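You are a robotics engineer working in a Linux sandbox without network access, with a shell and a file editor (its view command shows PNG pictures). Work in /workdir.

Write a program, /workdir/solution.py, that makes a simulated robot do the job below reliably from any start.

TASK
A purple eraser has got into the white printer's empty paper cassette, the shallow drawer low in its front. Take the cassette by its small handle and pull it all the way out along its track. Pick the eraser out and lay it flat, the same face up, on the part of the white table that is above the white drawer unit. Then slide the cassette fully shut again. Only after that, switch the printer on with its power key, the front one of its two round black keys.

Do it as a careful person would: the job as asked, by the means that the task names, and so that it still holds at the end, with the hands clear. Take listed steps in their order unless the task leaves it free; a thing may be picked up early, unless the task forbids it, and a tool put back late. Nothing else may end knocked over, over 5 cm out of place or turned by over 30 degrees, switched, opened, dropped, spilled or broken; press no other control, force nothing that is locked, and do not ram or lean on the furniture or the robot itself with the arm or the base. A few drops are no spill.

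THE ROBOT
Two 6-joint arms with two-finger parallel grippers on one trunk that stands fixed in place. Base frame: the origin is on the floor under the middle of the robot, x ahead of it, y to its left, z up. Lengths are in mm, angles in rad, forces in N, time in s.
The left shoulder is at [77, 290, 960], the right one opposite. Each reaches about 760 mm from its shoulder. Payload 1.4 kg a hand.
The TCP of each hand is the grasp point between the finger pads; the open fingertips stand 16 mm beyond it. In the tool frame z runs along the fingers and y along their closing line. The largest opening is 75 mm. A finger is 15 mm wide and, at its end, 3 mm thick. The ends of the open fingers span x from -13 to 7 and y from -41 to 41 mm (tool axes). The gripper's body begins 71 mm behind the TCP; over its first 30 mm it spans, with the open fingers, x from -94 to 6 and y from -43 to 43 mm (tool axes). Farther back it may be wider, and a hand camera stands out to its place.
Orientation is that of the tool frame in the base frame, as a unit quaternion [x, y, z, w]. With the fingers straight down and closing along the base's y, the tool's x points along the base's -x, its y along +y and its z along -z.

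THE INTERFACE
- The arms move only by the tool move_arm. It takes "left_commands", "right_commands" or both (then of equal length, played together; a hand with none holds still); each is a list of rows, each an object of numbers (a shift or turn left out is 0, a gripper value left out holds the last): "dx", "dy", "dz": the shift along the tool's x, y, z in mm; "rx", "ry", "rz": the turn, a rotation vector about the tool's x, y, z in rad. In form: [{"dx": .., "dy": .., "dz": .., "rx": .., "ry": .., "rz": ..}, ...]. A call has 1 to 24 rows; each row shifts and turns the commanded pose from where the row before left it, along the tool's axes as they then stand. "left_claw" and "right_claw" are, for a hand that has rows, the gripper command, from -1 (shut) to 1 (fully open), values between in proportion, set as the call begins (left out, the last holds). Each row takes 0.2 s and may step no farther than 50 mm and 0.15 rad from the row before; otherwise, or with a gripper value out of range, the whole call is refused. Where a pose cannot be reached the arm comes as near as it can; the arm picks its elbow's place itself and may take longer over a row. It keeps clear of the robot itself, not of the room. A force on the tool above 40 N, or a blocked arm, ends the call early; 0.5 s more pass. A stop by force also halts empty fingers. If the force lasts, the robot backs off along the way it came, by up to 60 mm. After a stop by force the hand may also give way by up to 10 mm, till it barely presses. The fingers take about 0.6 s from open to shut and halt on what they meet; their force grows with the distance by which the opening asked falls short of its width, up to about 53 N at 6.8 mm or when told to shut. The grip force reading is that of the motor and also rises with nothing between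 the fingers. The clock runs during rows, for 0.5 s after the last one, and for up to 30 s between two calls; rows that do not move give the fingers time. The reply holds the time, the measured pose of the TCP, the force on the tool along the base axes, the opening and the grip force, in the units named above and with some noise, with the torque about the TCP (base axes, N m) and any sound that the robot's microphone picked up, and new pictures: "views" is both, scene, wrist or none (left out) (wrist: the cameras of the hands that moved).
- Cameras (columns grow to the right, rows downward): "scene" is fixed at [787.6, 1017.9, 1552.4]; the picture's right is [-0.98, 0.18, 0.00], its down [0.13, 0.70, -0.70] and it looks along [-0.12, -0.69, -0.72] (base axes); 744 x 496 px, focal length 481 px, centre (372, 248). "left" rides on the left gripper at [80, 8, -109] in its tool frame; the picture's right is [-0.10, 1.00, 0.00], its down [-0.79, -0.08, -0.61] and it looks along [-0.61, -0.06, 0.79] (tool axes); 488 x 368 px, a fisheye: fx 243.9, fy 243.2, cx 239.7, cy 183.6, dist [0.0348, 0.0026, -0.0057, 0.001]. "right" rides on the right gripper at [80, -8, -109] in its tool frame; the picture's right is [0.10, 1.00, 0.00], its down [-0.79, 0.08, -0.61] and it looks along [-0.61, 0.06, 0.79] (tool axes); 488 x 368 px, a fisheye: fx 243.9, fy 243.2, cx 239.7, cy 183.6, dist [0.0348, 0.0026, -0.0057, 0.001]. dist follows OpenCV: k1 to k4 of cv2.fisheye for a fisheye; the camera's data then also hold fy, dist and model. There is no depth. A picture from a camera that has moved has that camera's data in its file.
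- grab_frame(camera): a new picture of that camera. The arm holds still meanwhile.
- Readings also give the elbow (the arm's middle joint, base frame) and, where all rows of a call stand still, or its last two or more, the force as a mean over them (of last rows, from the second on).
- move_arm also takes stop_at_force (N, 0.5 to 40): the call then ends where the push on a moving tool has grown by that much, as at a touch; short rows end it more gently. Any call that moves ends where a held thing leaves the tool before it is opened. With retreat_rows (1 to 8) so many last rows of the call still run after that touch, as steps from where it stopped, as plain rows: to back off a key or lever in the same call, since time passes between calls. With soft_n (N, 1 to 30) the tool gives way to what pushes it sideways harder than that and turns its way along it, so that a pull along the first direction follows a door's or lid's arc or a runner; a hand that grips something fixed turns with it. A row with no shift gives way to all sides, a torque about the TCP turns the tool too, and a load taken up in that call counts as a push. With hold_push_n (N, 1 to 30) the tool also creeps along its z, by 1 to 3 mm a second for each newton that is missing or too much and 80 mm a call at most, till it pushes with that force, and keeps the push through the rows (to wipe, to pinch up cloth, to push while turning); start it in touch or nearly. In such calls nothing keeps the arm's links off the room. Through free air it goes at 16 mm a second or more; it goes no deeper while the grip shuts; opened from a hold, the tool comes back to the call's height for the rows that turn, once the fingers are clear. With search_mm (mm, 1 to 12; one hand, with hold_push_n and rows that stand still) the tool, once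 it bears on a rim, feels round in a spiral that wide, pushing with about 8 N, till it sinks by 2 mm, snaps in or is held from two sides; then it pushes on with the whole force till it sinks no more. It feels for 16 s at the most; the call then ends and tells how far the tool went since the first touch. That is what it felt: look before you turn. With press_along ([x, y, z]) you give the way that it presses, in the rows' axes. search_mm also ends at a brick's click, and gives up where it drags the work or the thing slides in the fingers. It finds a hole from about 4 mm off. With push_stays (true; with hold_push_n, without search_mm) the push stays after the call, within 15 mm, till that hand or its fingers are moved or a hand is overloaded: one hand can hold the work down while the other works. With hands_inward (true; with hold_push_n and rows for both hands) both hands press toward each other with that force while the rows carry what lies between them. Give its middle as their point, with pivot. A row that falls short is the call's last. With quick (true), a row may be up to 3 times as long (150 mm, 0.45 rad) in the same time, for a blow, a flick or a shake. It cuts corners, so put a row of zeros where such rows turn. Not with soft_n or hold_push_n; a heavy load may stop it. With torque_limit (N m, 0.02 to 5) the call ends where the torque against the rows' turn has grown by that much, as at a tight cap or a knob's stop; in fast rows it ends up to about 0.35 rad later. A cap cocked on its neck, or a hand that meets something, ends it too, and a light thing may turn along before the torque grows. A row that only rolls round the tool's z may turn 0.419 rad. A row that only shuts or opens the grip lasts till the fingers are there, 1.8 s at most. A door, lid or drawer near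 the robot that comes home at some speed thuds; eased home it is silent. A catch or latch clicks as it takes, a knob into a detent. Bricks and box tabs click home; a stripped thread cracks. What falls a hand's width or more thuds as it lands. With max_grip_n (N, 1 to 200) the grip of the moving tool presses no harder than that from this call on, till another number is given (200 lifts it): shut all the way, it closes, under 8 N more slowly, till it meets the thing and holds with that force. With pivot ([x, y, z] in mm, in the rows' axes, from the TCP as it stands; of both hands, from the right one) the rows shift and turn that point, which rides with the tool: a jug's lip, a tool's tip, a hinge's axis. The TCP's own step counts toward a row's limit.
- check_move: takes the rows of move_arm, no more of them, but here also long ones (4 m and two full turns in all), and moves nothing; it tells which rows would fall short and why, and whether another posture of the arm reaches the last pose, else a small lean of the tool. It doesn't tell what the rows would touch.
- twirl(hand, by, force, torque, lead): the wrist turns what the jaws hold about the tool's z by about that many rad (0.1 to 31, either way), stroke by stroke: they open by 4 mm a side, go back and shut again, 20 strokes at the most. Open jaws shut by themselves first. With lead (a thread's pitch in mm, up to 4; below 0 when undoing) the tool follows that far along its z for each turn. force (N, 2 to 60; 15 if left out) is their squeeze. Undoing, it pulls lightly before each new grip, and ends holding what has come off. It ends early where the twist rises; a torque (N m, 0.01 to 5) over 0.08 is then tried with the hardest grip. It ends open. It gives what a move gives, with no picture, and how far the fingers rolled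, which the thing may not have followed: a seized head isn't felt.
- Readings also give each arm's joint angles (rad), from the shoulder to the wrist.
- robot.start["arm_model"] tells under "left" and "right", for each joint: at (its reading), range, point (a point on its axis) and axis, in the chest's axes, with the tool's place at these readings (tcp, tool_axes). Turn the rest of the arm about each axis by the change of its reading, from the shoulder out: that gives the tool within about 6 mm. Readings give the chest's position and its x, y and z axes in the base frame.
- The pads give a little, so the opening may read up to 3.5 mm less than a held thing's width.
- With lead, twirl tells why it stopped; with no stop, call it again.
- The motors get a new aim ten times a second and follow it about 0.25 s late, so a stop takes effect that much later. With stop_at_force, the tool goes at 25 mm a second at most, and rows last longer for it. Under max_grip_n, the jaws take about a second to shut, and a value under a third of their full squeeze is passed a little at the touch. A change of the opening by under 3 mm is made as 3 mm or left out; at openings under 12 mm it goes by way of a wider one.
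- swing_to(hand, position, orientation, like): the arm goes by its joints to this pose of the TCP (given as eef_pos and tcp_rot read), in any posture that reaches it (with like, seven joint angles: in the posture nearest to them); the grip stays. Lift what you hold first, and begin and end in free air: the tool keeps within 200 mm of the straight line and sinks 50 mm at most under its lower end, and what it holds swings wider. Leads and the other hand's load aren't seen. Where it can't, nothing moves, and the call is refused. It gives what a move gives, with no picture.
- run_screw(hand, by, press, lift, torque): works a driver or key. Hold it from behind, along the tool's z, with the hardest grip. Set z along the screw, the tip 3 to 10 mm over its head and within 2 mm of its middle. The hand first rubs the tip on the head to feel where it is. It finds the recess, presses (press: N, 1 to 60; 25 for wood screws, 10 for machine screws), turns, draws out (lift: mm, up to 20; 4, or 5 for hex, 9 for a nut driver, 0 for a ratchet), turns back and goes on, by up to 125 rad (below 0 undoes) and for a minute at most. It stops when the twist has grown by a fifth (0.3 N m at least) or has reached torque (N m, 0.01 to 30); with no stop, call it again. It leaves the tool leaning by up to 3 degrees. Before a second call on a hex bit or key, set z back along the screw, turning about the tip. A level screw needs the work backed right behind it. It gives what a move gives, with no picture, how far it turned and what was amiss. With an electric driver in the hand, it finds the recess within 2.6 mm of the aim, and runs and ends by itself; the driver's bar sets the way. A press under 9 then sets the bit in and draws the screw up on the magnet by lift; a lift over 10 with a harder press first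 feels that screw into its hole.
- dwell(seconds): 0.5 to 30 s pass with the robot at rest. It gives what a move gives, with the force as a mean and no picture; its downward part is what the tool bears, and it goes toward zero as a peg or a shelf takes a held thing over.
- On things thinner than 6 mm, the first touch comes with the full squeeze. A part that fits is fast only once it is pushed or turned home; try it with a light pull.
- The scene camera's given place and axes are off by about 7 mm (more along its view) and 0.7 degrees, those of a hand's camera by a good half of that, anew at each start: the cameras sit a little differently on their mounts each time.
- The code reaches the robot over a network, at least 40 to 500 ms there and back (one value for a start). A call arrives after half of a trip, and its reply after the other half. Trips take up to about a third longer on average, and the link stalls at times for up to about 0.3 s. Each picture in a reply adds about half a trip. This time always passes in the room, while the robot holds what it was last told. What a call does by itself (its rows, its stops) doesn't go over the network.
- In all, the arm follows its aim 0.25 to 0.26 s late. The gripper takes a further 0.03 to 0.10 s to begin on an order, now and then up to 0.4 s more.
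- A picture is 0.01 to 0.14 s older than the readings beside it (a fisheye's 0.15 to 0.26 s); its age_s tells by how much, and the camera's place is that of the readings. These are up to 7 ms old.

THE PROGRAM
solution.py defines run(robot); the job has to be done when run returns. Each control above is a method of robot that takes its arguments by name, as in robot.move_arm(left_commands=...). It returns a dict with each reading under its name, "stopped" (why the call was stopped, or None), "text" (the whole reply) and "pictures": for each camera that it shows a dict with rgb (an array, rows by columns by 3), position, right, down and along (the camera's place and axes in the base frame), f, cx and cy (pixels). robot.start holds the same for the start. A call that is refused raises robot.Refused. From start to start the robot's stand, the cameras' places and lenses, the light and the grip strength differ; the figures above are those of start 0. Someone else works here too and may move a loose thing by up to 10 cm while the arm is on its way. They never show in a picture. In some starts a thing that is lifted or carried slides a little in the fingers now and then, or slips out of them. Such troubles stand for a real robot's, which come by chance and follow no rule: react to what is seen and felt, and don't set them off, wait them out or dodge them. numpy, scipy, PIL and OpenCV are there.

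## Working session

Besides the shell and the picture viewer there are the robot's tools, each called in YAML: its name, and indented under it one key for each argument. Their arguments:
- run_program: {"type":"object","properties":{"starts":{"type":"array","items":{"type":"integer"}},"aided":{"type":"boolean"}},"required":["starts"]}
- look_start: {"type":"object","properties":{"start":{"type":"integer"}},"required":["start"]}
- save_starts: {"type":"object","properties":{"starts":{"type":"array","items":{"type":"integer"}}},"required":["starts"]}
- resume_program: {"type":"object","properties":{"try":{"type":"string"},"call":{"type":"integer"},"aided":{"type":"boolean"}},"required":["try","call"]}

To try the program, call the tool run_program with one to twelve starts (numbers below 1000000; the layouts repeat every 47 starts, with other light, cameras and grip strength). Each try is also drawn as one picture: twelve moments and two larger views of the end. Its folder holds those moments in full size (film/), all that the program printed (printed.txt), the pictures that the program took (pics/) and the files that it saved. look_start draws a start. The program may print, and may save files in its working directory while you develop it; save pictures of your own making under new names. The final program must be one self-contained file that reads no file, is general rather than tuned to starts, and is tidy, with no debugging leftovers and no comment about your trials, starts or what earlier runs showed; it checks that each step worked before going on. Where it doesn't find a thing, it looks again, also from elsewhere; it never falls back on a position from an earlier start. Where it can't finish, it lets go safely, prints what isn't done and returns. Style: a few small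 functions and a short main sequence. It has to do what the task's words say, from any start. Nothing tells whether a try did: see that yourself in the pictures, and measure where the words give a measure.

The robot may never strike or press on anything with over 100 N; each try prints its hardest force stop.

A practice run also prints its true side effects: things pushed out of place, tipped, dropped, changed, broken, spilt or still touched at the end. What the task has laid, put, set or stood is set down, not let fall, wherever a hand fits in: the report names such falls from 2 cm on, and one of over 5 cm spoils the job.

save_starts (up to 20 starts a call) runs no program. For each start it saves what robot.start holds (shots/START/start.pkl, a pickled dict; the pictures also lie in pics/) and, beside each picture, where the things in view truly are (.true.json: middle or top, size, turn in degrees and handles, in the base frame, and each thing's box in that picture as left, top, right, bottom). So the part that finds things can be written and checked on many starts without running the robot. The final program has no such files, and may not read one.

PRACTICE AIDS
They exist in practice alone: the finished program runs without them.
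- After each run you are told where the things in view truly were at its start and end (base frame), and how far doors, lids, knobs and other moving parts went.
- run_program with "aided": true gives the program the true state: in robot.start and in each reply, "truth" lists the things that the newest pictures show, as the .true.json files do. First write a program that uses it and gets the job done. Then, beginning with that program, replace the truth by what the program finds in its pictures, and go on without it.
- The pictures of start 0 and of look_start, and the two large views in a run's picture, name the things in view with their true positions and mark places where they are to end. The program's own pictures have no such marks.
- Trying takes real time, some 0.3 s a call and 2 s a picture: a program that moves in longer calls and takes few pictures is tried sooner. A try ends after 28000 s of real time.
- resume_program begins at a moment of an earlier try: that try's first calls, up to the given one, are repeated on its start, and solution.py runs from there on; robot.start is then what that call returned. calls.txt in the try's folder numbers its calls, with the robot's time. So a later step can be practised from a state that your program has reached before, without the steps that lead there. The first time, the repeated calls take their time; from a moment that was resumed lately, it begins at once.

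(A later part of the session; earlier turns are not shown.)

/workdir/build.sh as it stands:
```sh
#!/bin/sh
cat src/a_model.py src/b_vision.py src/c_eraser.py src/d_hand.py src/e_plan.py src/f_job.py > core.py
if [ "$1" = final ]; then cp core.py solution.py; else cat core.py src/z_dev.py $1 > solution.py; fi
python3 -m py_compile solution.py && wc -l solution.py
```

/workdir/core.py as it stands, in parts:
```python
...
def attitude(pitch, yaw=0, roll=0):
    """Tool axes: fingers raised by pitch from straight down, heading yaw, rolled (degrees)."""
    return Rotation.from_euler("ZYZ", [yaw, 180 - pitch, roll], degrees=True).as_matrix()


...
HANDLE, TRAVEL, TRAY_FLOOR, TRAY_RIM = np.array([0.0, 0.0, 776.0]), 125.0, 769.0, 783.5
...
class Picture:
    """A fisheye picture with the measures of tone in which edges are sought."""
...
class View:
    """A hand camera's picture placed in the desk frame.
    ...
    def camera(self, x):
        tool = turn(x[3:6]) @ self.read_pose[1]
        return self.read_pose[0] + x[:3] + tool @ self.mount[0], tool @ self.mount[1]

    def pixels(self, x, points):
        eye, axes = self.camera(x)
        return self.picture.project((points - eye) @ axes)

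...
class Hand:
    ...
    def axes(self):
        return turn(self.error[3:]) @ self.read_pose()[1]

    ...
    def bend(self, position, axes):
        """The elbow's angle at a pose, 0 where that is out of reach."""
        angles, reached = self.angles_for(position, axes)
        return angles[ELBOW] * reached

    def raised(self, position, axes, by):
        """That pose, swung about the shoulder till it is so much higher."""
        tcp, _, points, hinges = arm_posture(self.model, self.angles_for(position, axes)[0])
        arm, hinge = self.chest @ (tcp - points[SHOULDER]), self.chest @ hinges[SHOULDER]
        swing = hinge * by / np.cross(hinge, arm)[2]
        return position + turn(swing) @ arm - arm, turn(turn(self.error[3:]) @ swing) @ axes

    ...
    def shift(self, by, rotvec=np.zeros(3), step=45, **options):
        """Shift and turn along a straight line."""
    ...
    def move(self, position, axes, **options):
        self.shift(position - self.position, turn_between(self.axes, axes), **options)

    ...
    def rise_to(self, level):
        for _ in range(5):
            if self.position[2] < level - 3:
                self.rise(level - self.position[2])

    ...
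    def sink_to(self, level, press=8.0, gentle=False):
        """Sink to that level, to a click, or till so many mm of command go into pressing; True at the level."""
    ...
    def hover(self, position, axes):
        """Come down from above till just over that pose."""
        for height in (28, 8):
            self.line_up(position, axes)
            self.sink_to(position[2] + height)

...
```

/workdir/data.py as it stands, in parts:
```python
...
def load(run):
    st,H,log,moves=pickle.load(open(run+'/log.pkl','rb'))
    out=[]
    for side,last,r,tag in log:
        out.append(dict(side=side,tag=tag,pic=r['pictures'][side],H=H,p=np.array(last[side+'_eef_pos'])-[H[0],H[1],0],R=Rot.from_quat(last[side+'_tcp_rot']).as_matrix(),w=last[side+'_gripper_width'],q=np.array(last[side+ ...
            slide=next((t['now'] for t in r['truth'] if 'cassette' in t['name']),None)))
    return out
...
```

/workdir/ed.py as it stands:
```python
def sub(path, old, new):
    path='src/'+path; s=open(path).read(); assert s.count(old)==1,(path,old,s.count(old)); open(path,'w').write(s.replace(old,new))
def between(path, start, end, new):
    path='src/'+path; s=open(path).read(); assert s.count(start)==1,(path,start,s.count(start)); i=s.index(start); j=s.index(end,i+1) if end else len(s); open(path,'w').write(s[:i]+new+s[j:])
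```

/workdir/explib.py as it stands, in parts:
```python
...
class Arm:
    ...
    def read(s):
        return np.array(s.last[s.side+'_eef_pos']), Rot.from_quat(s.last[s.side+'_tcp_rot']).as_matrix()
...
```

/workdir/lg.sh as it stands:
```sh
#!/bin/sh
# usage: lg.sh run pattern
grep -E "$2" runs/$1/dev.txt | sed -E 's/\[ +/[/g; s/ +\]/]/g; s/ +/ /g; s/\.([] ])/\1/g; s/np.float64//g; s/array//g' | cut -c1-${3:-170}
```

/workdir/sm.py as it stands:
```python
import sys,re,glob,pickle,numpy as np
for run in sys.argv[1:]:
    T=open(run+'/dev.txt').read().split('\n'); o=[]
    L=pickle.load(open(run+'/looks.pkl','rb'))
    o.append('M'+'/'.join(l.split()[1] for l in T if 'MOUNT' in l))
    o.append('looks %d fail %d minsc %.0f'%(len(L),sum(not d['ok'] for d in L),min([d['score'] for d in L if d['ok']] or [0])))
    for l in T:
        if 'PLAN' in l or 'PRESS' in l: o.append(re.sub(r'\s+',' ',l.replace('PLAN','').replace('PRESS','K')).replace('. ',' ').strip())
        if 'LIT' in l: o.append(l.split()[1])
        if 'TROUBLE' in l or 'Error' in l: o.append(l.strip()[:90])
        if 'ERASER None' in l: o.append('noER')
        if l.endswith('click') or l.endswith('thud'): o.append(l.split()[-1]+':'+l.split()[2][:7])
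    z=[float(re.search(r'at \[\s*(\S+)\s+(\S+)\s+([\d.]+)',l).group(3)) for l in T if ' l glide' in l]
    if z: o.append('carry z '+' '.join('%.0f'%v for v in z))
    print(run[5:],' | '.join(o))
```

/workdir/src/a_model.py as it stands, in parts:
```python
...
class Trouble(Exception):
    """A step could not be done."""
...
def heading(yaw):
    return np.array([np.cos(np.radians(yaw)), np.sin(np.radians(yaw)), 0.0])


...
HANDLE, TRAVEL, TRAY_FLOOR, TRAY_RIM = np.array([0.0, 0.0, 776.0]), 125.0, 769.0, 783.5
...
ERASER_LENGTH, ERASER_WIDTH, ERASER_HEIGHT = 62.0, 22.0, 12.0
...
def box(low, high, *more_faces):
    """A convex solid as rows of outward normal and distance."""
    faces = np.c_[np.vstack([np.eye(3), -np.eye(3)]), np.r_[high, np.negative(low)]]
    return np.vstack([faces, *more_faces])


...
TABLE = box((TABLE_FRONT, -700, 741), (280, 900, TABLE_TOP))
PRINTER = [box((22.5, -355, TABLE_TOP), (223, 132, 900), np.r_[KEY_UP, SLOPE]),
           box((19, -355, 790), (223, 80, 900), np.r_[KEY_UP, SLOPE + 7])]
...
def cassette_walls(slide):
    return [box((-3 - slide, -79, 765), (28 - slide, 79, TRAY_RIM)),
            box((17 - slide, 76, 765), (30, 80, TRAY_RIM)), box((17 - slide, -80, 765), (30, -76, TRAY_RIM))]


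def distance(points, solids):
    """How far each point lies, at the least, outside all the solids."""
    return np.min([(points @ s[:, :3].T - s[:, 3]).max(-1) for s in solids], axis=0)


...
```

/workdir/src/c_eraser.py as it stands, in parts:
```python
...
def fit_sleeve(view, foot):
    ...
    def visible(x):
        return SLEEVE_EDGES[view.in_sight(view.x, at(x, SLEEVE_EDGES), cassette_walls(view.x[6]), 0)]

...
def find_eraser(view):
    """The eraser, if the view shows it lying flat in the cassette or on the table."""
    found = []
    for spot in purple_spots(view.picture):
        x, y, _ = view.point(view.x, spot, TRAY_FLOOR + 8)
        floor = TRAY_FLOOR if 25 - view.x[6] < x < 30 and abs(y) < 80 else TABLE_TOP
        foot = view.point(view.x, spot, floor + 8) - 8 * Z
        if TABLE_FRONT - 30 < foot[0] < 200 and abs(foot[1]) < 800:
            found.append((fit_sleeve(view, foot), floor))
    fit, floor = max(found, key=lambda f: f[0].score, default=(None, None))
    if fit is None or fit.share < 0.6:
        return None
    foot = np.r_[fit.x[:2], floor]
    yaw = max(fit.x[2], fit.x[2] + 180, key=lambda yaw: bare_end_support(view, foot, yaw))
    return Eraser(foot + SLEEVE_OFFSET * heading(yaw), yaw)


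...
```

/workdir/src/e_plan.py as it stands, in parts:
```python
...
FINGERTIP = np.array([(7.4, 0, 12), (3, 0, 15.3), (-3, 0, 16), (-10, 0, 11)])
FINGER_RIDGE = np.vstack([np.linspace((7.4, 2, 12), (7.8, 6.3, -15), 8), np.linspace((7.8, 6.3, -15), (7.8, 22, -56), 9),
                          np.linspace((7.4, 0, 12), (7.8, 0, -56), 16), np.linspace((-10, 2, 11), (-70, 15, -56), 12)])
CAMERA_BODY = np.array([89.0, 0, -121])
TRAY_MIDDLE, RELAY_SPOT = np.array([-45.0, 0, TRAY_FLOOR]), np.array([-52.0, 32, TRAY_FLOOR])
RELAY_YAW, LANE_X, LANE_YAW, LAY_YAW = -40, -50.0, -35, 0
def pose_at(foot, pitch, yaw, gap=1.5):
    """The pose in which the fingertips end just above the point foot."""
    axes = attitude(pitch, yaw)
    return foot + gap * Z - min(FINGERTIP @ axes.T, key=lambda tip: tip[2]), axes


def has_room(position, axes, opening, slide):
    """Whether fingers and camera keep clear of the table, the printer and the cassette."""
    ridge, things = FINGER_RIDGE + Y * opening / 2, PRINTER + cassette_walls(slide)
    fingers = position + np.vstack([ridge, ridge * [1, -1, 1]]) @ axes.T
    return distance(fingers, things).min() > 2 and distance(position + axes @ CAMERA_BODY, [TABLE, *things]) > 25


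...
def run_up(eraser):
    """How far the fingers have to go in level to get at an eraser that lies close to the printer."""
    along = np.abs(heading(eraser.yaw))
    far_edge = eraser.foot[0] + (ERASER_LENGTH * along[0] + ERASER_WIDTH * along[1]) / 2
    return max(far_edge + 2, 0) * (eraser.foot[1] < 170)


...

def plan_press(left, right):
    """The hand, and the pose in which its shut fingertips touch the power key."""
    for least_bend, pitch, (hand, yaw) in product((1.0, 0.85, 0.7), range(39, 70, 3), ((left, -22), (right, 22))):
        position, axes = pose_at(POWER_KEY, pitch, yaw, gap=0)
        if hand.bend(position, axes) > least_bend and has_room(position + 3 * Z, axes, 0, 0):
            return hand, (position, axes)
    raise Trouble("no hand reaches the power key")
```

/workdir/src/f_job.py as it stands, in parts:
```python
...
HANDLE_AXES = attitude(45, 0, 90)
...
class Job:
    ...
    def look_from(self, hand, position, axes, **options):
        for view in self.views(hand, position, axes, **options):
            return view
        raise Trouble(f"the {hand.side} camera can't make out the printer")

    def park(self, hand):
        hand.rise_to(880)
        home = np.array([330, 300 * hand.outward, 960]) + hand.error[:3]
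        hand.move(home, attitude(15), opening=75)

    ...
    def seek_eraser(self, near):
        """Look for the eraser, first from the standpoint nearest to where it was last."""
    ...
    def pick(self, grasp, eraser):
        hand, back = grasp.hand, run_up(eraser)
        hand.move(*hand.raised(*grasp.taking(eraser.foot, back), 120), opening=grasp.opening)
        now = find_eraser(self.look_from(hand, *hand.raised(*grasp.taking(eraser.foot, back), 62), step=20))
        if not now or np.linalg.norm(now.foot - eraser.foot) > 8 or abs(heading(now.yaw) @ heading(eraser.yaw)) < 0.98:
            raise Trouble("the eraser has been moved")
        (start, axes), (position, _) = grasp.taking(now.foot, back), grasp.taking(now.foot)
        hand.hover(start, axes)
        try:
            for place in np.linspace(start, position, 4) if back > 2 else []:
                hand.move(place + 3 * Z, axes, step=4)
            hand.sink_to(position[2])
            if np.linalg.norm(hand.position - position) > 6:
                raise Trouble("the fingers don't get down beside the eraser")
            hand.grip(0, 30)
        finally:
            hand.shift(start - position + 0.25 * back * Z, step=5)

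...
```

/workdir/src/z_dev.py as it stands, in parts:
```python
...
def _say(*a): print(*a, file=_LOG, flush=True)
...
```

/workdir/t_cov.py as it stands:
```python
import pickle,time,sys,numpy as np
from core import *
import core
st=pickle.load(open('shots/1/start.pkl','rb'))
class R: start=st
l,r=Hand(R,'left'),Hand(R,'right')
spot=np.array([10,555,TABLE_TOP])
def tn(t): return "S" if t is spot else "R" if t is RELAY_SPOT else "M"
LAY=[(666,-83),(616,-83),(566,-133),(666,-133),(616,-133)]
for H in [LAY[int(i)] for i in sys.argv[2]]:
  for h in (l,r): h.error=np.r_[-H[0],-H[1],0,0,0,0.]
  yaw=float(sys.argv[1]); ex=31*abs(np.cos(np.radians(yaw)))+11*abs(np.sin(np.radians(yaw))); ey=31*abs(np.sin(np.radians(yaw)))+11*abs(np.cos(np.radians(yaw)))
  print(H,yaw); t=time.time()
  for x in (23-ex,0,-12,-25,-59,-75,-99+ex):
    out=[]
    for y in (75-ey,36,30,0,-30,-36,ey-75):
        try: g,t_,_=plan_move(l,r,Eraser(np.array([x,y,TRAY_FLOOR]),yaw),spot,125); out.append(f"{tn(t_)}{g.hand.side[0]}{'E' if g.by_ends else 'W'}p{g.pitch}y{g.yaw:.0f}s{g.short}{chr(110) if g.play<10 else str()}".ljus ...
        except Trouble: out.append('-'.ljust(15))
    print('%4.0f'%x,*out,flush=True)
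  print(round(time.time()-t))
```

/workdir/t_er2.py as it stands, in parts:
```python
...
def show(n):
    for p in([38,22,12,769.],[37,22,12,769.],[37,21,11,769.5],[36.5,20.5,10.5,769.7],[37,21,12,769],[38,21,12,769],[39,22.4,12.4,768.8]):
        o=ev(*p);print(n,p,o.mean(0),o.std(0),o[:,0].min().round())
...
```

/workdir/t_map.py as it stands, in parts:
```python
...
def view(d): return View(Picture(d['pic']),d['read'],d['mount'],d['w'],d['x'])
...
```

View /workdir/pics/show.png

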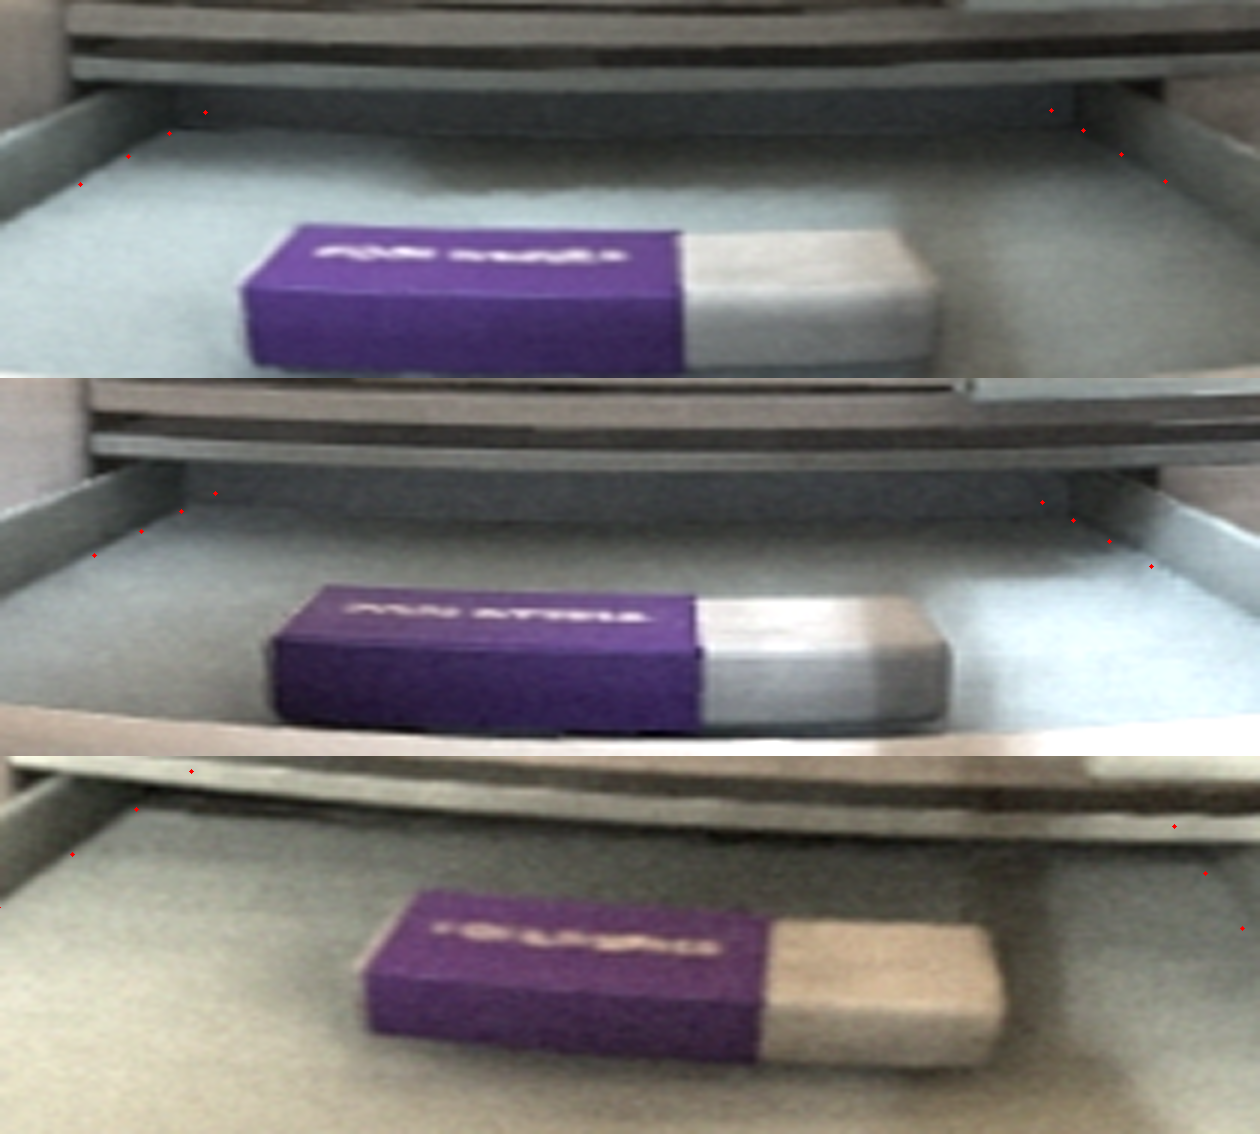

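```bash
cd /workdir; python3 - <<'E'
from ed import *
between('e_plan.py','def has_room','def plan_press','''def has_room(position, axes, opening, slide, margin=2):
    """Whether fingers and camera keep clear of the table, the printer and the cassette."""
    ridge, things = FINGER_RIDGE + Y * opening / 2, PRINTER + cassette_walls(slide)
    fingers = position + np.vstack([ridge, ridge * [1, -1, 1]]) @ axes.T
    return distance(fingers, things).min() > margin and distance(position + axes @ CAMERA_BODY, [TABLE, *things]) > 25


class Grasp(namedtuple("Grasp", "hand pitch yaw skew short aside run_up by_ends")):
    """A grasp by the eraser's ends or across it, askew at first and off its middle by short and aside.

    Where the fingers can't come straight down, they go in level over the last run_up mm.
    """

    @property
    def width(self):
        return ERASER_LENGTH if self.by_ends else ERASER_WIDTH

    @property
    def opening(self):
        angle = np.radians(abs(self.skew))
        return min(self.width / np.cos(angle) + 24 * np.tan(angle) + 16, 75)

    @property
    def cost(self):
        return (abs(self.skew) * (1 + 2 * self.by_ends) + abs(self.pitch - 39) + 25 * self.by_ends
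                + 0.3 * abs(self.yaw) + 2 * abs(self.short) + 15 * abs(self.aside))

    def taking(self, foot, back=0):
        ahead = heading(self.yaw - self.skew)
        return pose_at(foot - (self.short + back) * ahead + self.aside * np.cross(Z, ahead), self.pitch, self.yaw)

    def holding(self, foot, yaw):
        return pose_at(foot - self.short * heading(yaw), self.pitch, yaw)

    def reaches(self, pose, slide, least_bend):
        return has_room(*pose, self.opening, slide, 1) and self.hand.bend(*pose) > least_bend

    def sinks_to(self, pose, slide):
        return all(has_room(*self.hand.raised(*pose, by), self.opening, slide) for by in (0, 10, 22, 36))


def grasps(hand, eraser):
    far_edge = eraser.foot[0] + np.abs(heading(eraser.yaw)[:2]) @ [ERASER_LENGTH, ERASER_WIDTH] / 2
    overhung = max(far_edge + 2, 0) * (eraser.foot[1] < 170)
    across = product([0, 2], range(-30, 31, 5), (0, -15, 15), (0, -4, 4))
    by_ends = product([1, 3], (-10, -5, 0, 5, 10), (0, -4, -8, 4, 7, 10, 14, 18), range(-12, 13, 3))
    for (quarter, skew, short, aside), pitch in product([*across, *by_ends], range(27, 61, 3)):
        yaw = (eraser.yaw + 90 * quarter + skew + 180) % 360 - 180
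        if abs(yaw) < 100:
            yield Grasp(hand, pitch, yaw, skew, short, aside, max(overhung, (26 - short) * (abs(aside) > 4)), quarter % 2)


def moves(left, right, eraser, spot):
    """(grasp, target, yaw there): straight to the spot, else to where the eraser is easier to take."""
    choices = sorted([*grasps(left, eraser), *grasps(right, eraser)], key=lambda grasp: grasp.cost)
    firm = [grasp for grasp in choices if grasp.aside == 0 and grasp.short <= (4 if grasp.by_ends else 15)]
    relayed, centred = (np.linalg.norm(eraser.foot - place) < 15 for place in (RELAY_SPOT, TRAY_MIDDLE))
    yield from ((grasp, spot, LAY_YAW) for grasp in firm if grasp.hand is left and grasp.pitch < 55)
    if not relayed:
        yield from ((grasp, RELAY_SPOT, RELAY_YAW + 90 * grasp.by_ends) for grasp in firm if grasp.hand is right)
    yield from ((grasp, spot, LAY_YAW) for grasp in firm if grasp.hand is left)
    if not relayed and not centred:
        yield from ((grasp, TRAY_MIDDLE, grasp.yaw) for grasp in choices)


def plan_move(left, right, eraser, spot, slide):
    for least_bend in (0.9, 0.7):
        for grasp, target, yaw in moves(left, right, eraser, spot):
            if grasp.reaches(grasp.taking(eraser.foot), slide, least_bend) \\
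                    and grasp.reaches(grasp.holding(target, yaw), slide, least_bend) \\
                    and grasp.sinks_to(grasp.taking(eraser.foot, grasp.run_up), slide) \\
                    and grasp.sinks_to(grasp.holding(target, yaw), slide):
                return grasp, target, yaw
    raise Trouble("no hand can get a grip on the eraser where it lies")


''')
sub('f_job.py','hand, back = grasp.hand, run_up(eraser)','hand, back = grasp.hand, grasp.run_up')
sub('a_model.py','box((17 - slide, 76, 765), (30, 80, TRAY_RIM)), box((17 - slide, -80, 765), (30, -76, TRAY_RIM))','box((17 - slide, 76, 765), (40, 80, TRAY_RIM)), box((17 - slide, -80, 765), (40, -76, TRAY_RIM))')
sub('c_eraser.py','25 - view.x[6] < x < 30 and','25 - view.x[6] < x < 45 and')
sub('c_eraser.py','cassette_walls(view.x[6]), 0)]','PRINTER[1:] + cassette_walls(view.x[6]), 0)]')
E
./build.sh; python3 - <<'E'
s=open('/workdir/t_cov.py').read()
s=s.replace("{chr(110) if g.play<10 else str()}","a{g.aside}").replace("ljust(15)","ljust(18)").replace("(23-ex,0,-12,-25,-59,-75,-99+ex)","(26,20,12,0,-12,-25,-75)").replace("(75-ey,36,30,0,-30,-36,ey-75)","(75-ey,37,0,-37,ey-75)")
open('/workdir/t_cov.py','w').write(s)
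E
export OMP_NUM_THREADS=1; (python3 t_cov.py 90 0 > /tmp/a.txt &  python3 t_cov.py 90 2 > /tmp/b.txt; wait); cat /tmp/a.txt /tmp/b.txt
```

```text
1028 solution.py
(666, -83) 90.0
  26 -                  -                  -                  -                  -                 
  20 MrEp54y0s18a3      MrEp57y5s18a-6     MrEp54y0s18a0      MrEp57y-5s18a6     MrEp42y0s18a-3    
  12 MrEp54y0s10a3      MrEp48y0s18a-6     MrEp54y0s10a0      MrEp42y0s14a6      MrEp42y0s10a-3    
   0 MrEp54y0s0a3       MrEp48y0s7a-6      MrEp48y0s0a0       MrEp57y-10s0a3     MrEp42y0s0a-3     
 -12 MrEp51y0s0a3       MrEp48y0s0a-6      RrEp42y5s0a0       MrEp42y0s0a6       MrEp39y0s0a-3     
 -25 MrEp48y0s0a3       MrWp48y60s15a0     RrEp42y0s0a0       MrWp45y60s0a0      MrWp48y65s0a0     
 -75 MrEp39y0s0a3       -                  SlEp54y-5s-4a0     -                  MrEp39y0s0a-3     
143
(566, -133) 90.0
  26 MrEp36y-5s18a3     MrEp36y-5s18a9     -                  -                  -                 
  20 MrEp36y0s14a3      MrEp36y0s14a-6     MrEp36y0s14a0      MrEp36y0s14a6      MrEp36y0s14a-3    
  12 MrEp36y0s7a3       MrEp36y0s7a-6      MrEp36y0s7a0       MrEp36y0s7a6       MrEp36y0s7a-3     
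   0 MrEp39y0s0a3       MrEp39y0s0a-6      RrEp39y0s0a0       MrEp39y0s0a6       MrEp39y0s0a-3     
 -12 MrEp39y0s0a3       MrWp36y90s0a4      SlEp54y-10s0a0     MrWp36y90s0a4      MrEp39y0s0a-3     
 -25 SlWp51y-85s0a0     SlWp48y-80s0a0     SlWp54y-75s0a0     SlWp54y-70s15a0    SlWp54y-65s15a0   
 -75 MrEp39y0s0a3       MrWp36y90s0a-4     SlEp48y0s0a0       MrWp36y90s0a-4     MrEp39y0s0a-3     
59
```

```bash
cd /workdir; python3 - <<'E'
from ed import *
sub('e_plan.py','''    fingers = position + np.vstack([ridge, ridge * [1, -1, 1]]) @ axes.T
''','''    gap = FINGERTIP[0] + np.outer(np.linspace(-0.5, 0.5, 15), Y * opening)
    fingers = position + np.vstack([ridge, gap, ridge * [1, -1, 1]]) @ axes.T
''')
sub('e_plan.py','"""Whether fingers and camera keep clear of the table, the printer and the cassette."""','"""Whether the fingers, the gap between them and the camera keep clear of printer, cassette and table."""')
E
./build.sh; export OMP_NUM_THREADS=1; (python3 t_cov.py 90 0 > /tmp/a.txt &  python3 t_cov.py 80 4 > /tmp/b.txt; wait); cat /tmp/a.txt /tmp/b.txt
cat > x_stage.py <<'E'


_STAGES = {0: (20, 0), 1: (8, 38), 2: (14, -44), 3: (-20, -42), 4: (-86, 10), 5: (5, 43), 6: (26, 20)}
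def _push(self, foot, way, length, axes, gap0):
    """Shut fingertips come down at foot and go along way."""
    hand = self.right
    tip = min(FINGERTIP @ axes.T, key=lambda t: t[2])
    position = foot + gap0 * Z - tip
    hand.move(*hand.raised(position, axes, 100), opening=0)
    self.look_from(hand, *hand.raised(position, axes, 62), step=20)
    hand.hover(position, axes); hand.sink_to(position[2])
    for d in np.linspace(0, length, 2 + int(length / 15))[1:]:
        hand.move(position + way * d, axes, step=5)
    hand.shift(-way * (25 if way[0] > 0 else 8) + 5 * Z, step=6)
    hand.rise_to(860); self.park(hand)

_me0 = Job.move_eraser
def _me(self):
    import os
    number = int(os.getcwd().split("start")[-1]) if "start" in os.getcwd() else _STAGE
    x, y = _STAGES[number % 7]
    e = self.seek_eraser(HANDLE); self.park(self.left)
    if abs(y - e.foot[1]) > 5:
        s = np.sign(y - e.foot[1])
        _push(self, e.foot - s * 41 * Y - 4 * X, s * Y, abs(y - e.foot[1]) + 7, attitude(39), 3)
        e = self.seek_eraser(HANDLE); self.park(self.left)
    if x > e.foot[0]:
        _push(self, e.foot - 21 * X, X, x - e.foot[0] + 9, HANDLE_AXES, 4)
    else:
        _push(self, e.foot + 26 * X, -X, e.foot[0] - x + 13, attitude(30), 3)
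    print("staged", (x, y), "cwd", os.getcwd())
    _me0(self)
_STAGE = 0
Job.move_eraser = _me
E
./build.sh x_stage.py
```

```text
1029 solution.py
(666, -83) 90.0
  26 -                  -                  -                  -                  -                 
  20 MrEp57y5s18a-12    MrEp57y5s18a-6     MrEp54y0s18a0      MrEp57y-5s18a6     MrEp57y-5s18a12   
  12 MrEp48y5s14a-12    MrEp48y0s18a-6     MrEp54y0s10a0      MrEp42y0s14a6      MrEp45y-5s14a12   
   0 MrEp51y5s0a-12     MrEp48y0s7a-6      MrEp48y0s0a0       MrEp57y-10s0a3     MrEp51y-5s0a12    
 -12 MrEp48y5s0a-12     MrEp48y0s0a-6      RrEp42y5s0a0       MrEp42y0s0a6       MrEp42y-5s0a12    
 -25 MrWp54y65s15a0     MrWp48y60s15a0     RrEp42y0s0a0       MrWp45y60s0a0      MrWp48y65s0a0     
 -75 -                  -                  SlEp54y-5s-4a0     -                  -                 
169
(616, -133) 80.0
  26 -                  -                  MrEp36y0s18a-6     -                  -                 
  20 -                  -                  MrEp36y-5s18a0     MrEp36y-5s18a0     MrEp36y-5s18a6    
  12 -                  MrEp36y0s4a-12     MrEp36y-10s14a0    MrEp36y-10s14a0    MrEp51y-15s18a3   
   0 -                  MrEp36y-10s0a-12   RrEp36y-10s0a0     MrEp36y-10s14a0    MrEp54y-15s18a3   
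 -12 RrWp42y75s15a0     RrWp42y75s15a0     RrEp39y-10s0a0     MrEp36y-10s14a0    MrWp39y75s0a4     
 -25 RrWp39y75s0a0      RrWp39y75s0a0      RrWp42y80s0a0      RrWp39y80s0a0      RrWp39y80s0a0     
 -75 MrWp39y80s-15a-4   MrWp39y80s-15a-4   SlEp54y-10s-8a0    MrWp39y80s-15a-4   MrWp39y80s-15a-4  
91
1063 solution.py
```

```bash
cd /workdir; tail -8 solution.py; ls runs | tail -3
```

```text
    if x > e.foot[0]:
        _push(self, e.foot - 21 * X, X, x - e.foot[0] + 9, HANDLE_AXES, 4)
    else:
        _push(self, e.foot + 26 * X, -X, e.foot[0] - x + 13, attitude(30), 3)
    print("staged", (x, y), "cwd", os.getcwd())
    _me0(self)
_STAGE = 0
Job.move_eraser = _me
014_start124
014_start125
014_start126
```

run_program:
  starts: [140,141]

```text
start 140: the program ran to its end; ended at 182 s after 135 calls; force stops 0; side effects: none; picture: runs/015_start140/film.png
truly, at the start (base frame, mm): printer paper cassette middle [700.0, -133.0, 770.0], slid to 0.0 (shut 0.0, open 125.0); white table top [700.0, 380.0, 757.0], turned -90.0 degrees; printer power key middle [674.0, -25.0, 817.0], slid to -0.0 (shut 0.0, open 2.0); roll end cap middle [532.0, -552.0, 908.0], turned -90.0 degrees; roll end cap middle [534.0, -604.0, 909.0], turned -90.0 degrees; roll end cap middle [531.0, -686.0, 917.0], turned -90.0 degrees; roll end cap middle [529.0, -691.0, 857.0], turned -90.0 degrees; roll end cap middle [532.0, -740.0, 973.0], turned -90.0 degrees; roll end cap middle [536.0, -746.0, 911.0], turned -90.0 degrees; roll end cap middle [542.0, -744.0, 1027.0], turned -90.0 degrees
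truly, at the end (base frame, mm): printer paper cassette middle [575.0, -133.0, 770.0], slid to 125.0 (shut 0.0, open 125.0); eraser middle [641.0, -109.0, 775.0], turned -97.0 degrees; white table top [700.0, 380.0, 757.0], turned -90.0 degrees; printer power key middle [674.0, -25.0, 817.0], slid to -0.0 (shut 0.0, open 2.0); roll end cap middle [532.0, -552.0, 908.0], turned -90.0 degrees; roll end cap middle [534.0, -604.0, 909.0], turned -90.0 degrees; hole punch lever middle [660.0, 162.0, 815.0], turned to -0.0 degrees (shut 0.0, open 16.0); hole punch middle [670.0, 160.0, 776.0], turned -100.0 degrees; printer lid middle [734.0, -270.0, 842.0], turned to -0.0 degrees (shut 0.0, open 85.0); roll end cap middle [531.0, -686.0, 917.0], turned -90.0 degrees; stapler arm middle [750.0, 348.0, 798.0], turned to -0.0 degrees (shut 0.0, open 9.0)
truly, parts that move: printer paper cassette slides from 0 (shut) to 125 (open) mm: 0 at the start, 0 to 125 on the way, 125 at the end; printer power key slides from 0 (shut) to 2 (open) mm: -0 at the start, -0 to -0 on the way, -0 at the end; hole punch lever turns from 0 (shut) to 16 (open) degrees: -0 at the start, -0 to -0 on the way, -0 at the end; printer print key slides from 0 (shut) to 2 (open) mm: -0 at the start, -0 to -0 on the way, -0 at the end; stapler arm turns from 0 (shut) to 9 (open) degrees: -0 at the start, -0 to -0 on the way, -0 at the end; printer lid turns from 0 (shut) to 85 (open) degrees: -0 at the start, -0 to -0 on the way, -0 at the end; top white drawer unit drawer slides from 0 (shut) to 265 (open) mm: 0 at the start, 0 to 0 on the way, 0 at the end; swatch book cover turns from 0 (shut) to 180 (open) degrees: -0 at the start, -0 to -0 on the way, -0 at the end
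staged (20, 0) cwd /workdir/runs/015_start140
trouble: the eraser is not in the hand
trouble: no hand can get a grip on the eraser where it lies
Stopped because no hand can get a grip on the eraser where it lies. Not done: lay the eraser on the table, shut the cassette, switch the printer on

start 141: the program ran to its end; ended at 441 s after 308 calls; force stops 0; side effects: none; picture: runs/015_start141/film.png
truly, at the start (base frame, mm): printer paper cassette middle [750.0, -83.0, 770.0], slid to 0.0 (shut 0.0, open 125.0); white table top [750.0, 430.0, 757.0], turned -90.0 degrees; printer power key middle [724.0, 25.0, 817.0], slid to -0.0 (shut 0.0, open 2.0)
truly, at the end (base frame, mm): printer paper cassette middle [750.0, -83.0, 770.0], slid to 0.1 (shut 0.0, open 125.0); eraser middle [669.0, 474.0, 763.0], turned 1.0 degrees; white table top [750.0, 430.0, 757.0], turned -90.0 degrees; printer power key middle [724.0, 25.0, 817.0], slid to -0.0 (shut 0.0, open 2.0); roll end cap middle [582.0, -502.0, 908.0], turned -90.0 degrees; roll end cap middle [584.0, -554.0, 909.0], turned -90.0 degrees; hole punch lever middle [710.0, 212.0, 815.0], turned to -0.0 degrees (shut 0.0, open 16.0); roll end cap middle [581.0, -636.0, 917.0], turned -90.0 degrees; roll end cap middle [579.0, -641.0, 857.0], turned -90.0 degrees; hole punch middle [720.0, 210.0, 776.0], turned -100.0 degrees
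truly, parts that move: printer paper cassette slides from 0 (shut) to 125 (open) mm: 0 at the start, 0 to 125 on the way, 0.1 at the end; printer power key slides from 0 (shut) to 2 (open) mm: -0 at the start, -0 to 0.7 on the way, -0 at the end; hole punch lever turns from 0 (shut) to 16 (open) degrees: -0 at the start, -0 to -0 on the way, -0 at the end; printer print key slides from 0 (shut) to 2 (open) mm: -0 at the start, -0 to -0 on the way, -0 at the end; printer lid turns from 0 (shut) to 85 (open) degrees: -0 at the start, -0 to -0 on the way, -0 at the end; stapler arm turns from 0 (shut) to 9 (open) degrees: -0 at the start, -0 to -0 on the way, -0 at the end; top white drawer unit drawer slides from 0 (shut) to 265 (open) mm: 0 at the start, 0 to 0 on the way, 0 at the end; swatch book cover turns from 0 (shut) to 180 (open) degrees: -0 at the start, -0 to -0 on the way, -0 at the end
staged (8, 38) cwd /workdir/runs/015_start141
```

```bash
cd /workdir; python3 sm.py runs/015_*; ./lg.sh 015_start140 "ERASER|PLAN|pick|carry|TROUB" 150 | grep -v "line_up" | tail -32;  ./lg.sh 015_start141 "ERASER|PLAN|TROUB" 150
```

```text
015_start140 M0.96/0.96 | looks 13 fail 0 minsc 37 | [22 -1.] 270 right [36 0 0 18 0 35 1.] to [-45 0.] 1s | TROUBLE the eraser is not in the hand | TROUBLE no hand can get a grip on the eraser where it lies
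015_start141 M0.96/0.95 | looks 25 fail 0 minsc 48 | [10 37.] 269 right [48 4 5 10 -6 23 1.] to [-45 0.] 2s | [-40 2.] 271 right [39 1 0 0 0 0 1.] to [-52 32.] 3s | [-53 28.] 320 left [ 54 -40 0 0 0 0 0.] to [ 10 553.] 0s | click:run_cas | K left [ 50.1 111.2 830.2] 69 | -0.244 | click:sink_to | -0.355 | carry z 813 790 791 787 788 804 790
134.6 r pick<move_eraser cmd [11.6 -0.7 -0.6] got [10 0.8 -0.2] at [-28.1 -0.2 788] F [-8 -2 1] w 74.2 0.0 el 1.239 
136.0 r pick<move_eraser cmd [13.4 -1.5 -0.4] got [13.7 0.4 0] at [-14.4 0.2 788] F [-9 -2 1] w 74.2 0.1 el 1.133 
137.2 r pick<move_eraser cmd [11.5 -1.8 -0.4] got [12.5 -2.5 1.6] at [-1.9 -2.3 789.6] F [-8 -2 2] w 74.2 0.0 el 1.016 
138.0 r sink_to<pick cmd [-0.9 -0.3 -3] got [-0.1 0.1 -0.1] at [-2 -2.2 789.5] F [-3 -1 3] w 74.5 0.1 el 1.016 
138.8 r sink_to<pick cmd [-0.9 -0.3 -3] got [0.1 0 -0.1] at [-1.9 -2.2 789.4] F [-7 -2 5] w 74.2 0.0 el 1.005 
139.6 r sink_to<pick cmd [-0.9 -0.3 -3] got [0.2 0 0] at [-1.7 -2.2 789.4] F [-7 -2 3] w 74.2 0.0 el 1.005 
140.4 r sink_to<pick cmd [-0.9 -0.3 -3] got [-0.1 0.2 0] at [-1.8 -2 789.4] F [-2 1 4] w 74.2 0.0 el 1.005 
141.2 r sink_to<pick cmd [-0.9 -0.3 -3] got [-0.2 -0.2 0.2] at [-2 -2.2 789.6] F [-6 -1 6] w 74.2 0.1 el 0.993 
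142.0 r sink_to<pick cmd [-0.9 -0.3 -3] got [-0.1 0 -0.2] at [-2.1 -2.2 789.4] F [-8 -2 6] w 74.2 0.2 el 0.993 
142.8 r sink_to<pick cmd [-0.9 -0.3 -3] got [0 0 -0.2] at [-2.1 -2.2 789.2] F [-3 0 8] w 74.2 0.1 el 0.993 
143.6 r sink_to<pick cmd [-0.9 -0.3 -3] got [0 -0.1 -0.1] at [-2.1 -2.3 789.1] F [-7 -0 8] w 74.2 0.0 el 0.993 
144.4 r sink_to<pick cmd [-0.9 -0.3 -3] got [0 0.2 -0.1] at [-2.1 -2.1 789] F [-3 -0 10] w 74.2 0.0 el 0.993 
145.2 r sink_to<pick cmd [-0.9 -0.3 -3] got [-0.2 0.1 -0.1] at [-2.3 -2 788.9] F [-7 -2 11] w 74.2 0.0 el 0.991 
146.0 r sink_to<pick cmd [-0.9 -0.3 -3] got [0 -0.1 0] at [-2.3 -2.1 788.9] F [-4 1 11] w 74.2 0.0 el 0.991 
146.8 r sink_to<pick cmd [-0.9 -0.3 -3] got [-0.1 0 -0.1] at [-2.4 -2.1 788.8] F [-14 -4 11] w 74.2 0.1 el 0.988 
147.6 r sink_to<pick cmd [-0.9 -0.3 -3] got [0 0 -0.3] at [-2.4 -2.1 788.5] F [-8 -0 14] w 74.2 0.1 el 0.988 
148.3 r sink_to<pick cmd [-0.9 -0.3 -3] got [-0.2 -0.4 0.5] at [-2.6 -2.5 789] F [-14 -4 13] w 74.2 0.0 el 0.977 
149.1 r sink_to<pick cmd [-0.9 -0.3 -3] got [0 0.2 -0.2] at [-2.6 -2.3 788.8] F [-6 -2 14] w 74.2 0.1 el 0.977 
149.9 r sink_to<pick cmd [-0.9 -0.3 -3] got [-0.1 0.1 0] at [-2.7 -2.2 788.8] F [-10 -2 14] w 74.2 0.1 el 0.976 
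150.8 r sink_to<pick cmd [-0.9 -0.3 -3] got [-0.2 -0.4 0.3] at [-2.9 -2.6 789.1] F [-9 -1 16] w 74.2 0.0 el 0.965 
151.7 r sink_to<pick cmd [-0.9 -0.3 -3] got [0 0.1 -0.5] at [-2.9 -2.5 788.6] F [-7 -1 16] w 74.2 0.1 el 0.967 
152.4 r sink_to<pick cmd [-0.9 -0.3 -3] got [-0.1 -0.1 -0.1] at [-3 -2.6 788.5] F [-9 -2 17] w 74.2 0.0 el 0.967 
153.2 r sink_to<pick cmd [-0.9 -0.3 -3] got [-0.3 0 0] at [-3.3 -2.6 788.5] F [-17 -5 18] w 74.2 0.1 el 0.958 
158.7 r grip<pick cmd [0 0 0] got [0.3 5.8 -0.6] at [-3 3.2 787.9] F [-14 -3 17] w 0.0 29.0 el 0.96 
160.8 r pick<move_eraser cmd [-35.3 -0.2 8.8] got [-1.2 3.7 -3.1] at [-4.2 6.9 784.8] F [9 4 5] w 0.0 29.5 el 1.232 
162.1 r rise_to<carry cmd [8 2.8 26.4] got [-5.3 -1.6 1.3] at [-9.5 5.3 786.1] F [7 3 1] w 0.0 28.8 el 1.229 
163.2 r rise_to<carry cmd [7.6 2.7 25.1] got [-9.3 -3.1 1.4] at [-18.8 2.2 787.5] F [5 1 1] w 0.0 29.2 el 1.223 
164.6 r rise_to<carry cmd [7.3 2.6 23.7] got [-10.5 -4.8 7.4] at [-29.3 -2.6 794.9] F [10 4 -3] w 0.0 28.9 el 1.229 
165.6 r rise_to<carry cmd [4.9 1.7 16.3] got [3.8 2.2 16.4] at [-25.5 -0.4 811.3] F [3 2 -1] w 0.0 29.6 el 1.227 
 TROUBLE the eraser is not in the hand
 ERASER Eraser(foot=([26.2, 24.3, 769]), yaw=(264.1019215196913))
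 TROUBLE no hand can get a grip on the eraser where it lies
 ERASER Eraser(foot=([-57.9, -0.3, 769]), yaw=(270.68219204116895))
 ERASER Eraser(foot=([-54.1, 37.5, 769]), yaw=(263.5051659506634))
 ERASER Eraser(foot=([10 , 37.5, 769]), yaw=(269.3997728635029))
 PLAN [10 37] 269 right [48 4 5 10 -6 23 1] to [-45 0] 2s
 ERASER Eraser(foot=([10.5, 38.4, 769]), yaw=(269.511195714884))
 ERASER Eraser(foot=([-40.4, 2.1, 769]), yaw=(271.12301733625617))
 PLAN [-40 2] 271 right [39 1 0 0 0 0 1] to [-52 32] 3s
 ERASER Eraser(foot=([-40.5, 2.5, 769]), yaw=(271.0217397450212))
 ERASER Eraser(foot=([-52.5, 28 , 769]), yaw=(320.0316743119836))
 PLAN [-53 28] 320 left [54 -40 0 0 0 0 0] to [10 553] 0s
 ERASER Eraser(foot=([-51.5, 28.8, 769]), yaw=(320.22530952464206))
 ERASER Eraser(foot=([3.5, 559.1, 757]), yaw=(-0.3924095056306434))
```

```bash
cd /workdir; ls runs/015_start140/film; cat > /tmp/t.py <<'E'
import sys,pickle,cv2,numpy as np
sys.path.insert(0,'.')
from core import *
ims=[]
L=pickle.load(open('runs/015_start140/looks.pkl','rb'))
print([(i,d['who']) for i,d in enumerate(L)])
for i,c0 in ((8,(20,0,795)),(11,(20,-10,795)),(6,(20,0,795))):
    d=L[i]
    v=View(Picture(d['pic']),d['read'],d['mount'],d['w'],d['x']); print(v.camera(v.x)[0])
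    k=4
    c=v.pixels(v.x,np.array(c0)); x0,y0=max(int(c[0]-150),0),max(int(c[1]-48),0)
    im=np.zeros((96,300,3),np.uint8); cr=d['pic']['rgb'][y0:y0+96,x0:x0+300,::-1]; im[:cr.shape[0],:cr.shape[1]]=cr
    im=cv2.resize(np.clip(im*1.4,0,255).astype(np.uint8),None,fx=k,fy=k,interpolation=cv2.INTER_CUBIC)
    for (x,z),col in (((22.8,790),(0,0,255)),((19,806),(0,255,0))):
        for y in (-120,-80,-40,0,40,80):
            p=(v.pixels(v.x,np.array([x,y,z]))-[x0,y0]+.5)*k; cv2.circle(im,tuple(np.int32(p)),2,col,-1)
    ims.append(im[::-1,::-1])
cv2.imwrite('pics/show.png',np.vstack(ims))
E
python3 /tmp/t.py
```

```text
00_0s.png
01_17s.png
02_37s.png
03_51s.png
04_63s.png
05_82s.png
06_93s.png
07_113s.png
08_126s.png
09_141s.png
10_168s.png
11_182s.png
[(0, 'find_printer'), (1, 'find_unit'), (2, 'look_from<find_spot'), (3, 'look_from<find_spot'), (4, 'look_from<find_spot'), (5, 'look_from<look_at_handle'), (6, 'look_from<look_at_handle'), (7, 'look_from<look_at_handle'), (8, 'look_from<seek_eraser'), (9, 'look_from<_push'), (10, 'look_from<seek_eraser'), (11, 'look_from<pick'), (12, 'look_from<seek_eraser')]
[-204.71597001  188.31902984  951.84852633]
[-151.45432949    3.7139309   871.42903478]
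[-115.97886359   74.76347244  882.29202459]
```

View /workdir/pics/show.png

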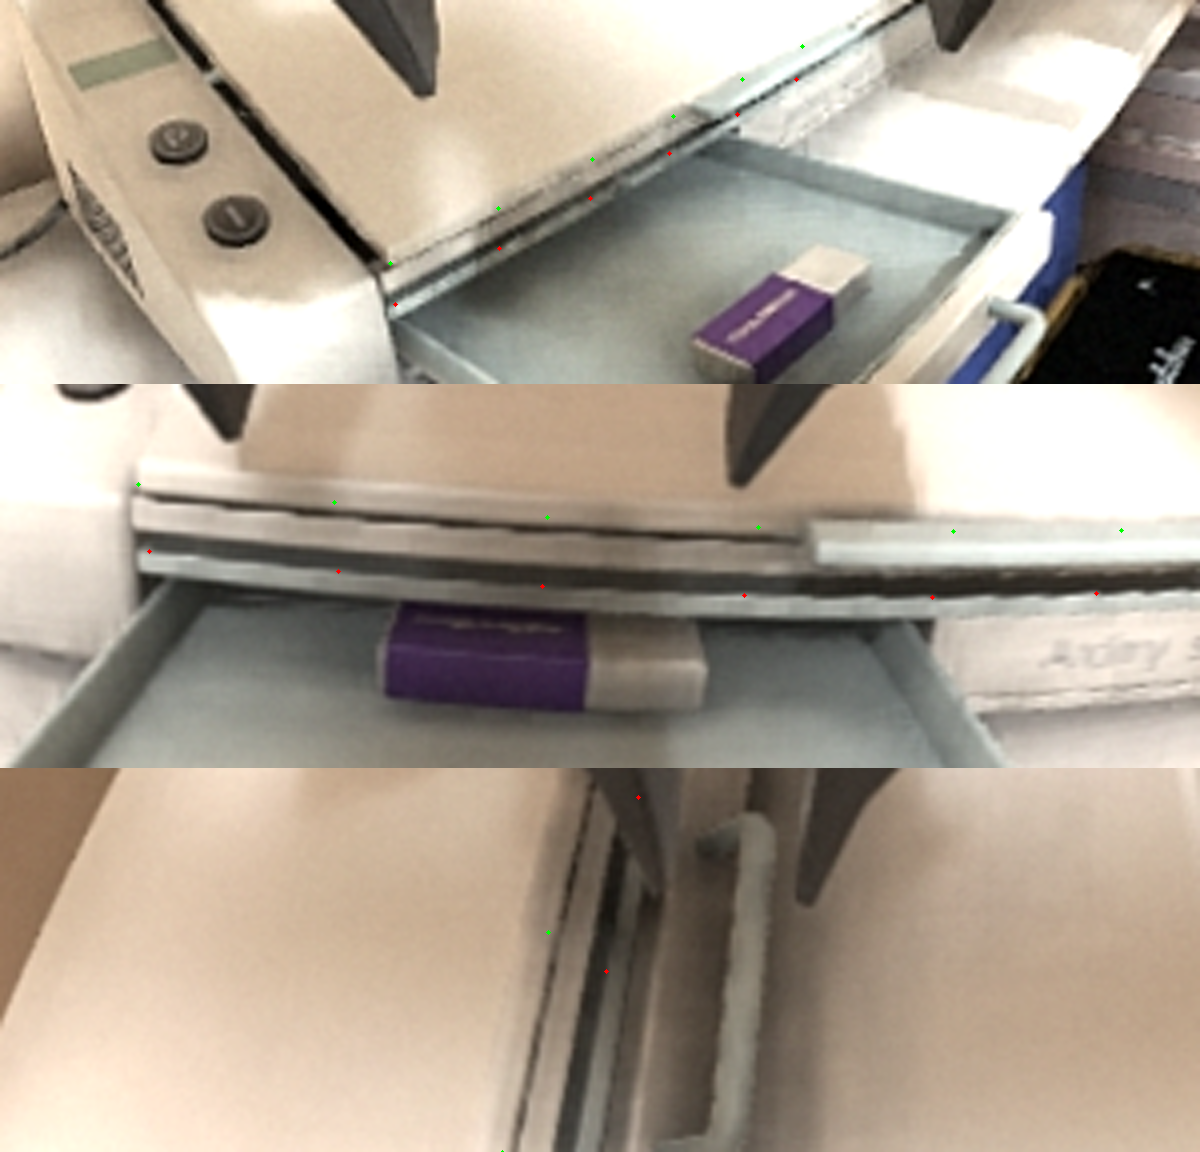

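```bash
cd /workdir; cat > x_probe.py <<'E'


def _me(self):
    hand = self.right
    for pitch, y in ((45, 2), (45, -22), (51, 2), (39, 2)):
        position, axes = pose_at(np.array([-15, y, TRAY_FLOOR]), pitch, 0)
        hand.move(*hand.raised(position, axes, 100), opening=75 if y > 0 else 20)
        self.look_from(hand, *hand.raised(position, axes, 62), step=20)
        hand.hover(position, axes); hand.sink_to(position[2] + 1)
        out = []
        for k in range(16):
            before = hand.position
            hand.shift(np.array([2.5, 0, np.clip(0.5 * (position[2] - before[2]), -1, 1)]), step=2)
            front = (hand.position + hand.axes @ FINGERTIP[3])[0]
            out.append("%.1f/%.0f/%.0f" % (front, hand.position[2] - position[2], hand.reply["right_contact_force"][0]))
            if front > 10 and hand.reply["right_contact_force"][0] < -16: break
        _say("   PROBE", pitch, y, *out)
        hand.shift(np.array([-35, 0, 6.0]), step=6); hand.rise_to(860)
    _say("   PROBE slide", self.look_from(hand, *hand.raised(position, axes, 80)).x[6])
    raise Trouble("end of test")
Job.move_eraser = _me
E
./build.sh x_probe.py
```

```text
1050 solution.py
```

run_program:
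  starts: [143]

```text
start 143: the program ran to its end; ended at 296 s after 199 calls; force stops 0; side effects: none; picture: runs/016_start143/film.png
truly, at the start (base frame, mm): printer paper cassette middle [650.0, -133.0, 770.0], slid to 0.0 (shut 0.0, open 125.0); white table top [650.0, 380.0, 757.0], turned -90.0 degrees; printer power key middle [624.0, -25.0, 817.0], slid to -0.0 (shut 0.0, open 2.0); hole punch lever middle [610.0, 162.0, 815.0], turned to -0.0 degrees (shut 0.0, open 16.0); hole punch middle [620.0, 160.0, 776.0], turned -100.0 degrees; printer print key middle [664.0, -25.0, 831.0], slid to -0.0 (shut 0.0, open 2.0); printer lid middle [684.0, -270.0, 842.0], turned to -0.0 degrees (shut 0.0, open 85.0)
truly, at the end (base frame, mm): printer paper cassette middle [525.0, -133.0, 770.0], slid to 125.0 (shut 0.0, open 125.0); eraser middle [599.0, -164.0, 775.0], turned -89.0 degrees; white table top [650.0, 380.0, 757.0], turned -90.0 degrees; printer power key middle [624.0, -25.0, 817.0], slid to -0.0 (shut 0.0, open 2.0); roll end cap middle [482.0, -552.0, 908.0], turned -90.0 degrees; hole punch lever middle [610.0, 162.0, 815.0], turned to -0.0 degrees (shut 0.0, open 16.0); roll end cap middle [484.0, -604.0, 909.0], turned -90.0 degrees; printer lid middle [684.0, -270.0, 842.0], turned to -0.0 degrees (shut 0.0, open 85.0); hole punch middle [620.0, 160.0, 776.0], turned -100.0 degrees; glitter gold vinyl roll middle [646.0, -552.0, 908.0], turned -90.0 degrees; stapler arm middle [700.0, 348.0, 798.0], turned to -0.0 degrees (shut 0.0, open 9.0); pale vinyl roll middle [663.0, -551.0, 965.0], turned -90.0 degrees; roll end cap middle [481.0, -686.0, 917.0], turned -90.0 degrees; transfer printer middle [695.0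, -244.0, 813.0], turned -90.0 degrees; stapler middle [700.0, 350.0, 773.0], turned -82.0 degrees; pearl vinyl roll middle [668.0, -552.0, 1018.0], turned -90.0 degrees
truly, parts that move: printer paper cassette slides from 0 (shut) to 125 (open) mm: 0 at the start, 0 to 125 on the way, 125 at the end; printer power key slides from 0 (shut) to 2 (open) mm: -0 at the start, -0 to -0 on the way, -0 at the end; hole punch lever turns from 0 (shut) to 16 (open) degrees: -0 at the start, -0 to -0 on the way, -0 at the end; printer print key slides from 0 (shut) to 2 (open) mm: -0 at the start, -0 to -0 on the way, -0 at the end; printer lid turns from 0 (shut) to 85 (open) degrees: -0 at the start, -0 to -0 on the way, -0 at the end; stapler arm turns from 0 (shut) to 9 (open) degrees: -0 at the start, -0 to -0 on the way, -0 at the end; top white drawer unit drawer slides from 0 (shut) to 265 (open) mm: 0 at the start, 0 to 0 on the way, 0 at the end; swatch book cover turns from 0 (shut) to 180 (open) degrees: -0 at the start, -0 to -0 on the way, -0 at the end
trouble: end of test
Stopped because end of test. Not done: lay the eraser on the table, shut the cassette, switch the printer on
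```

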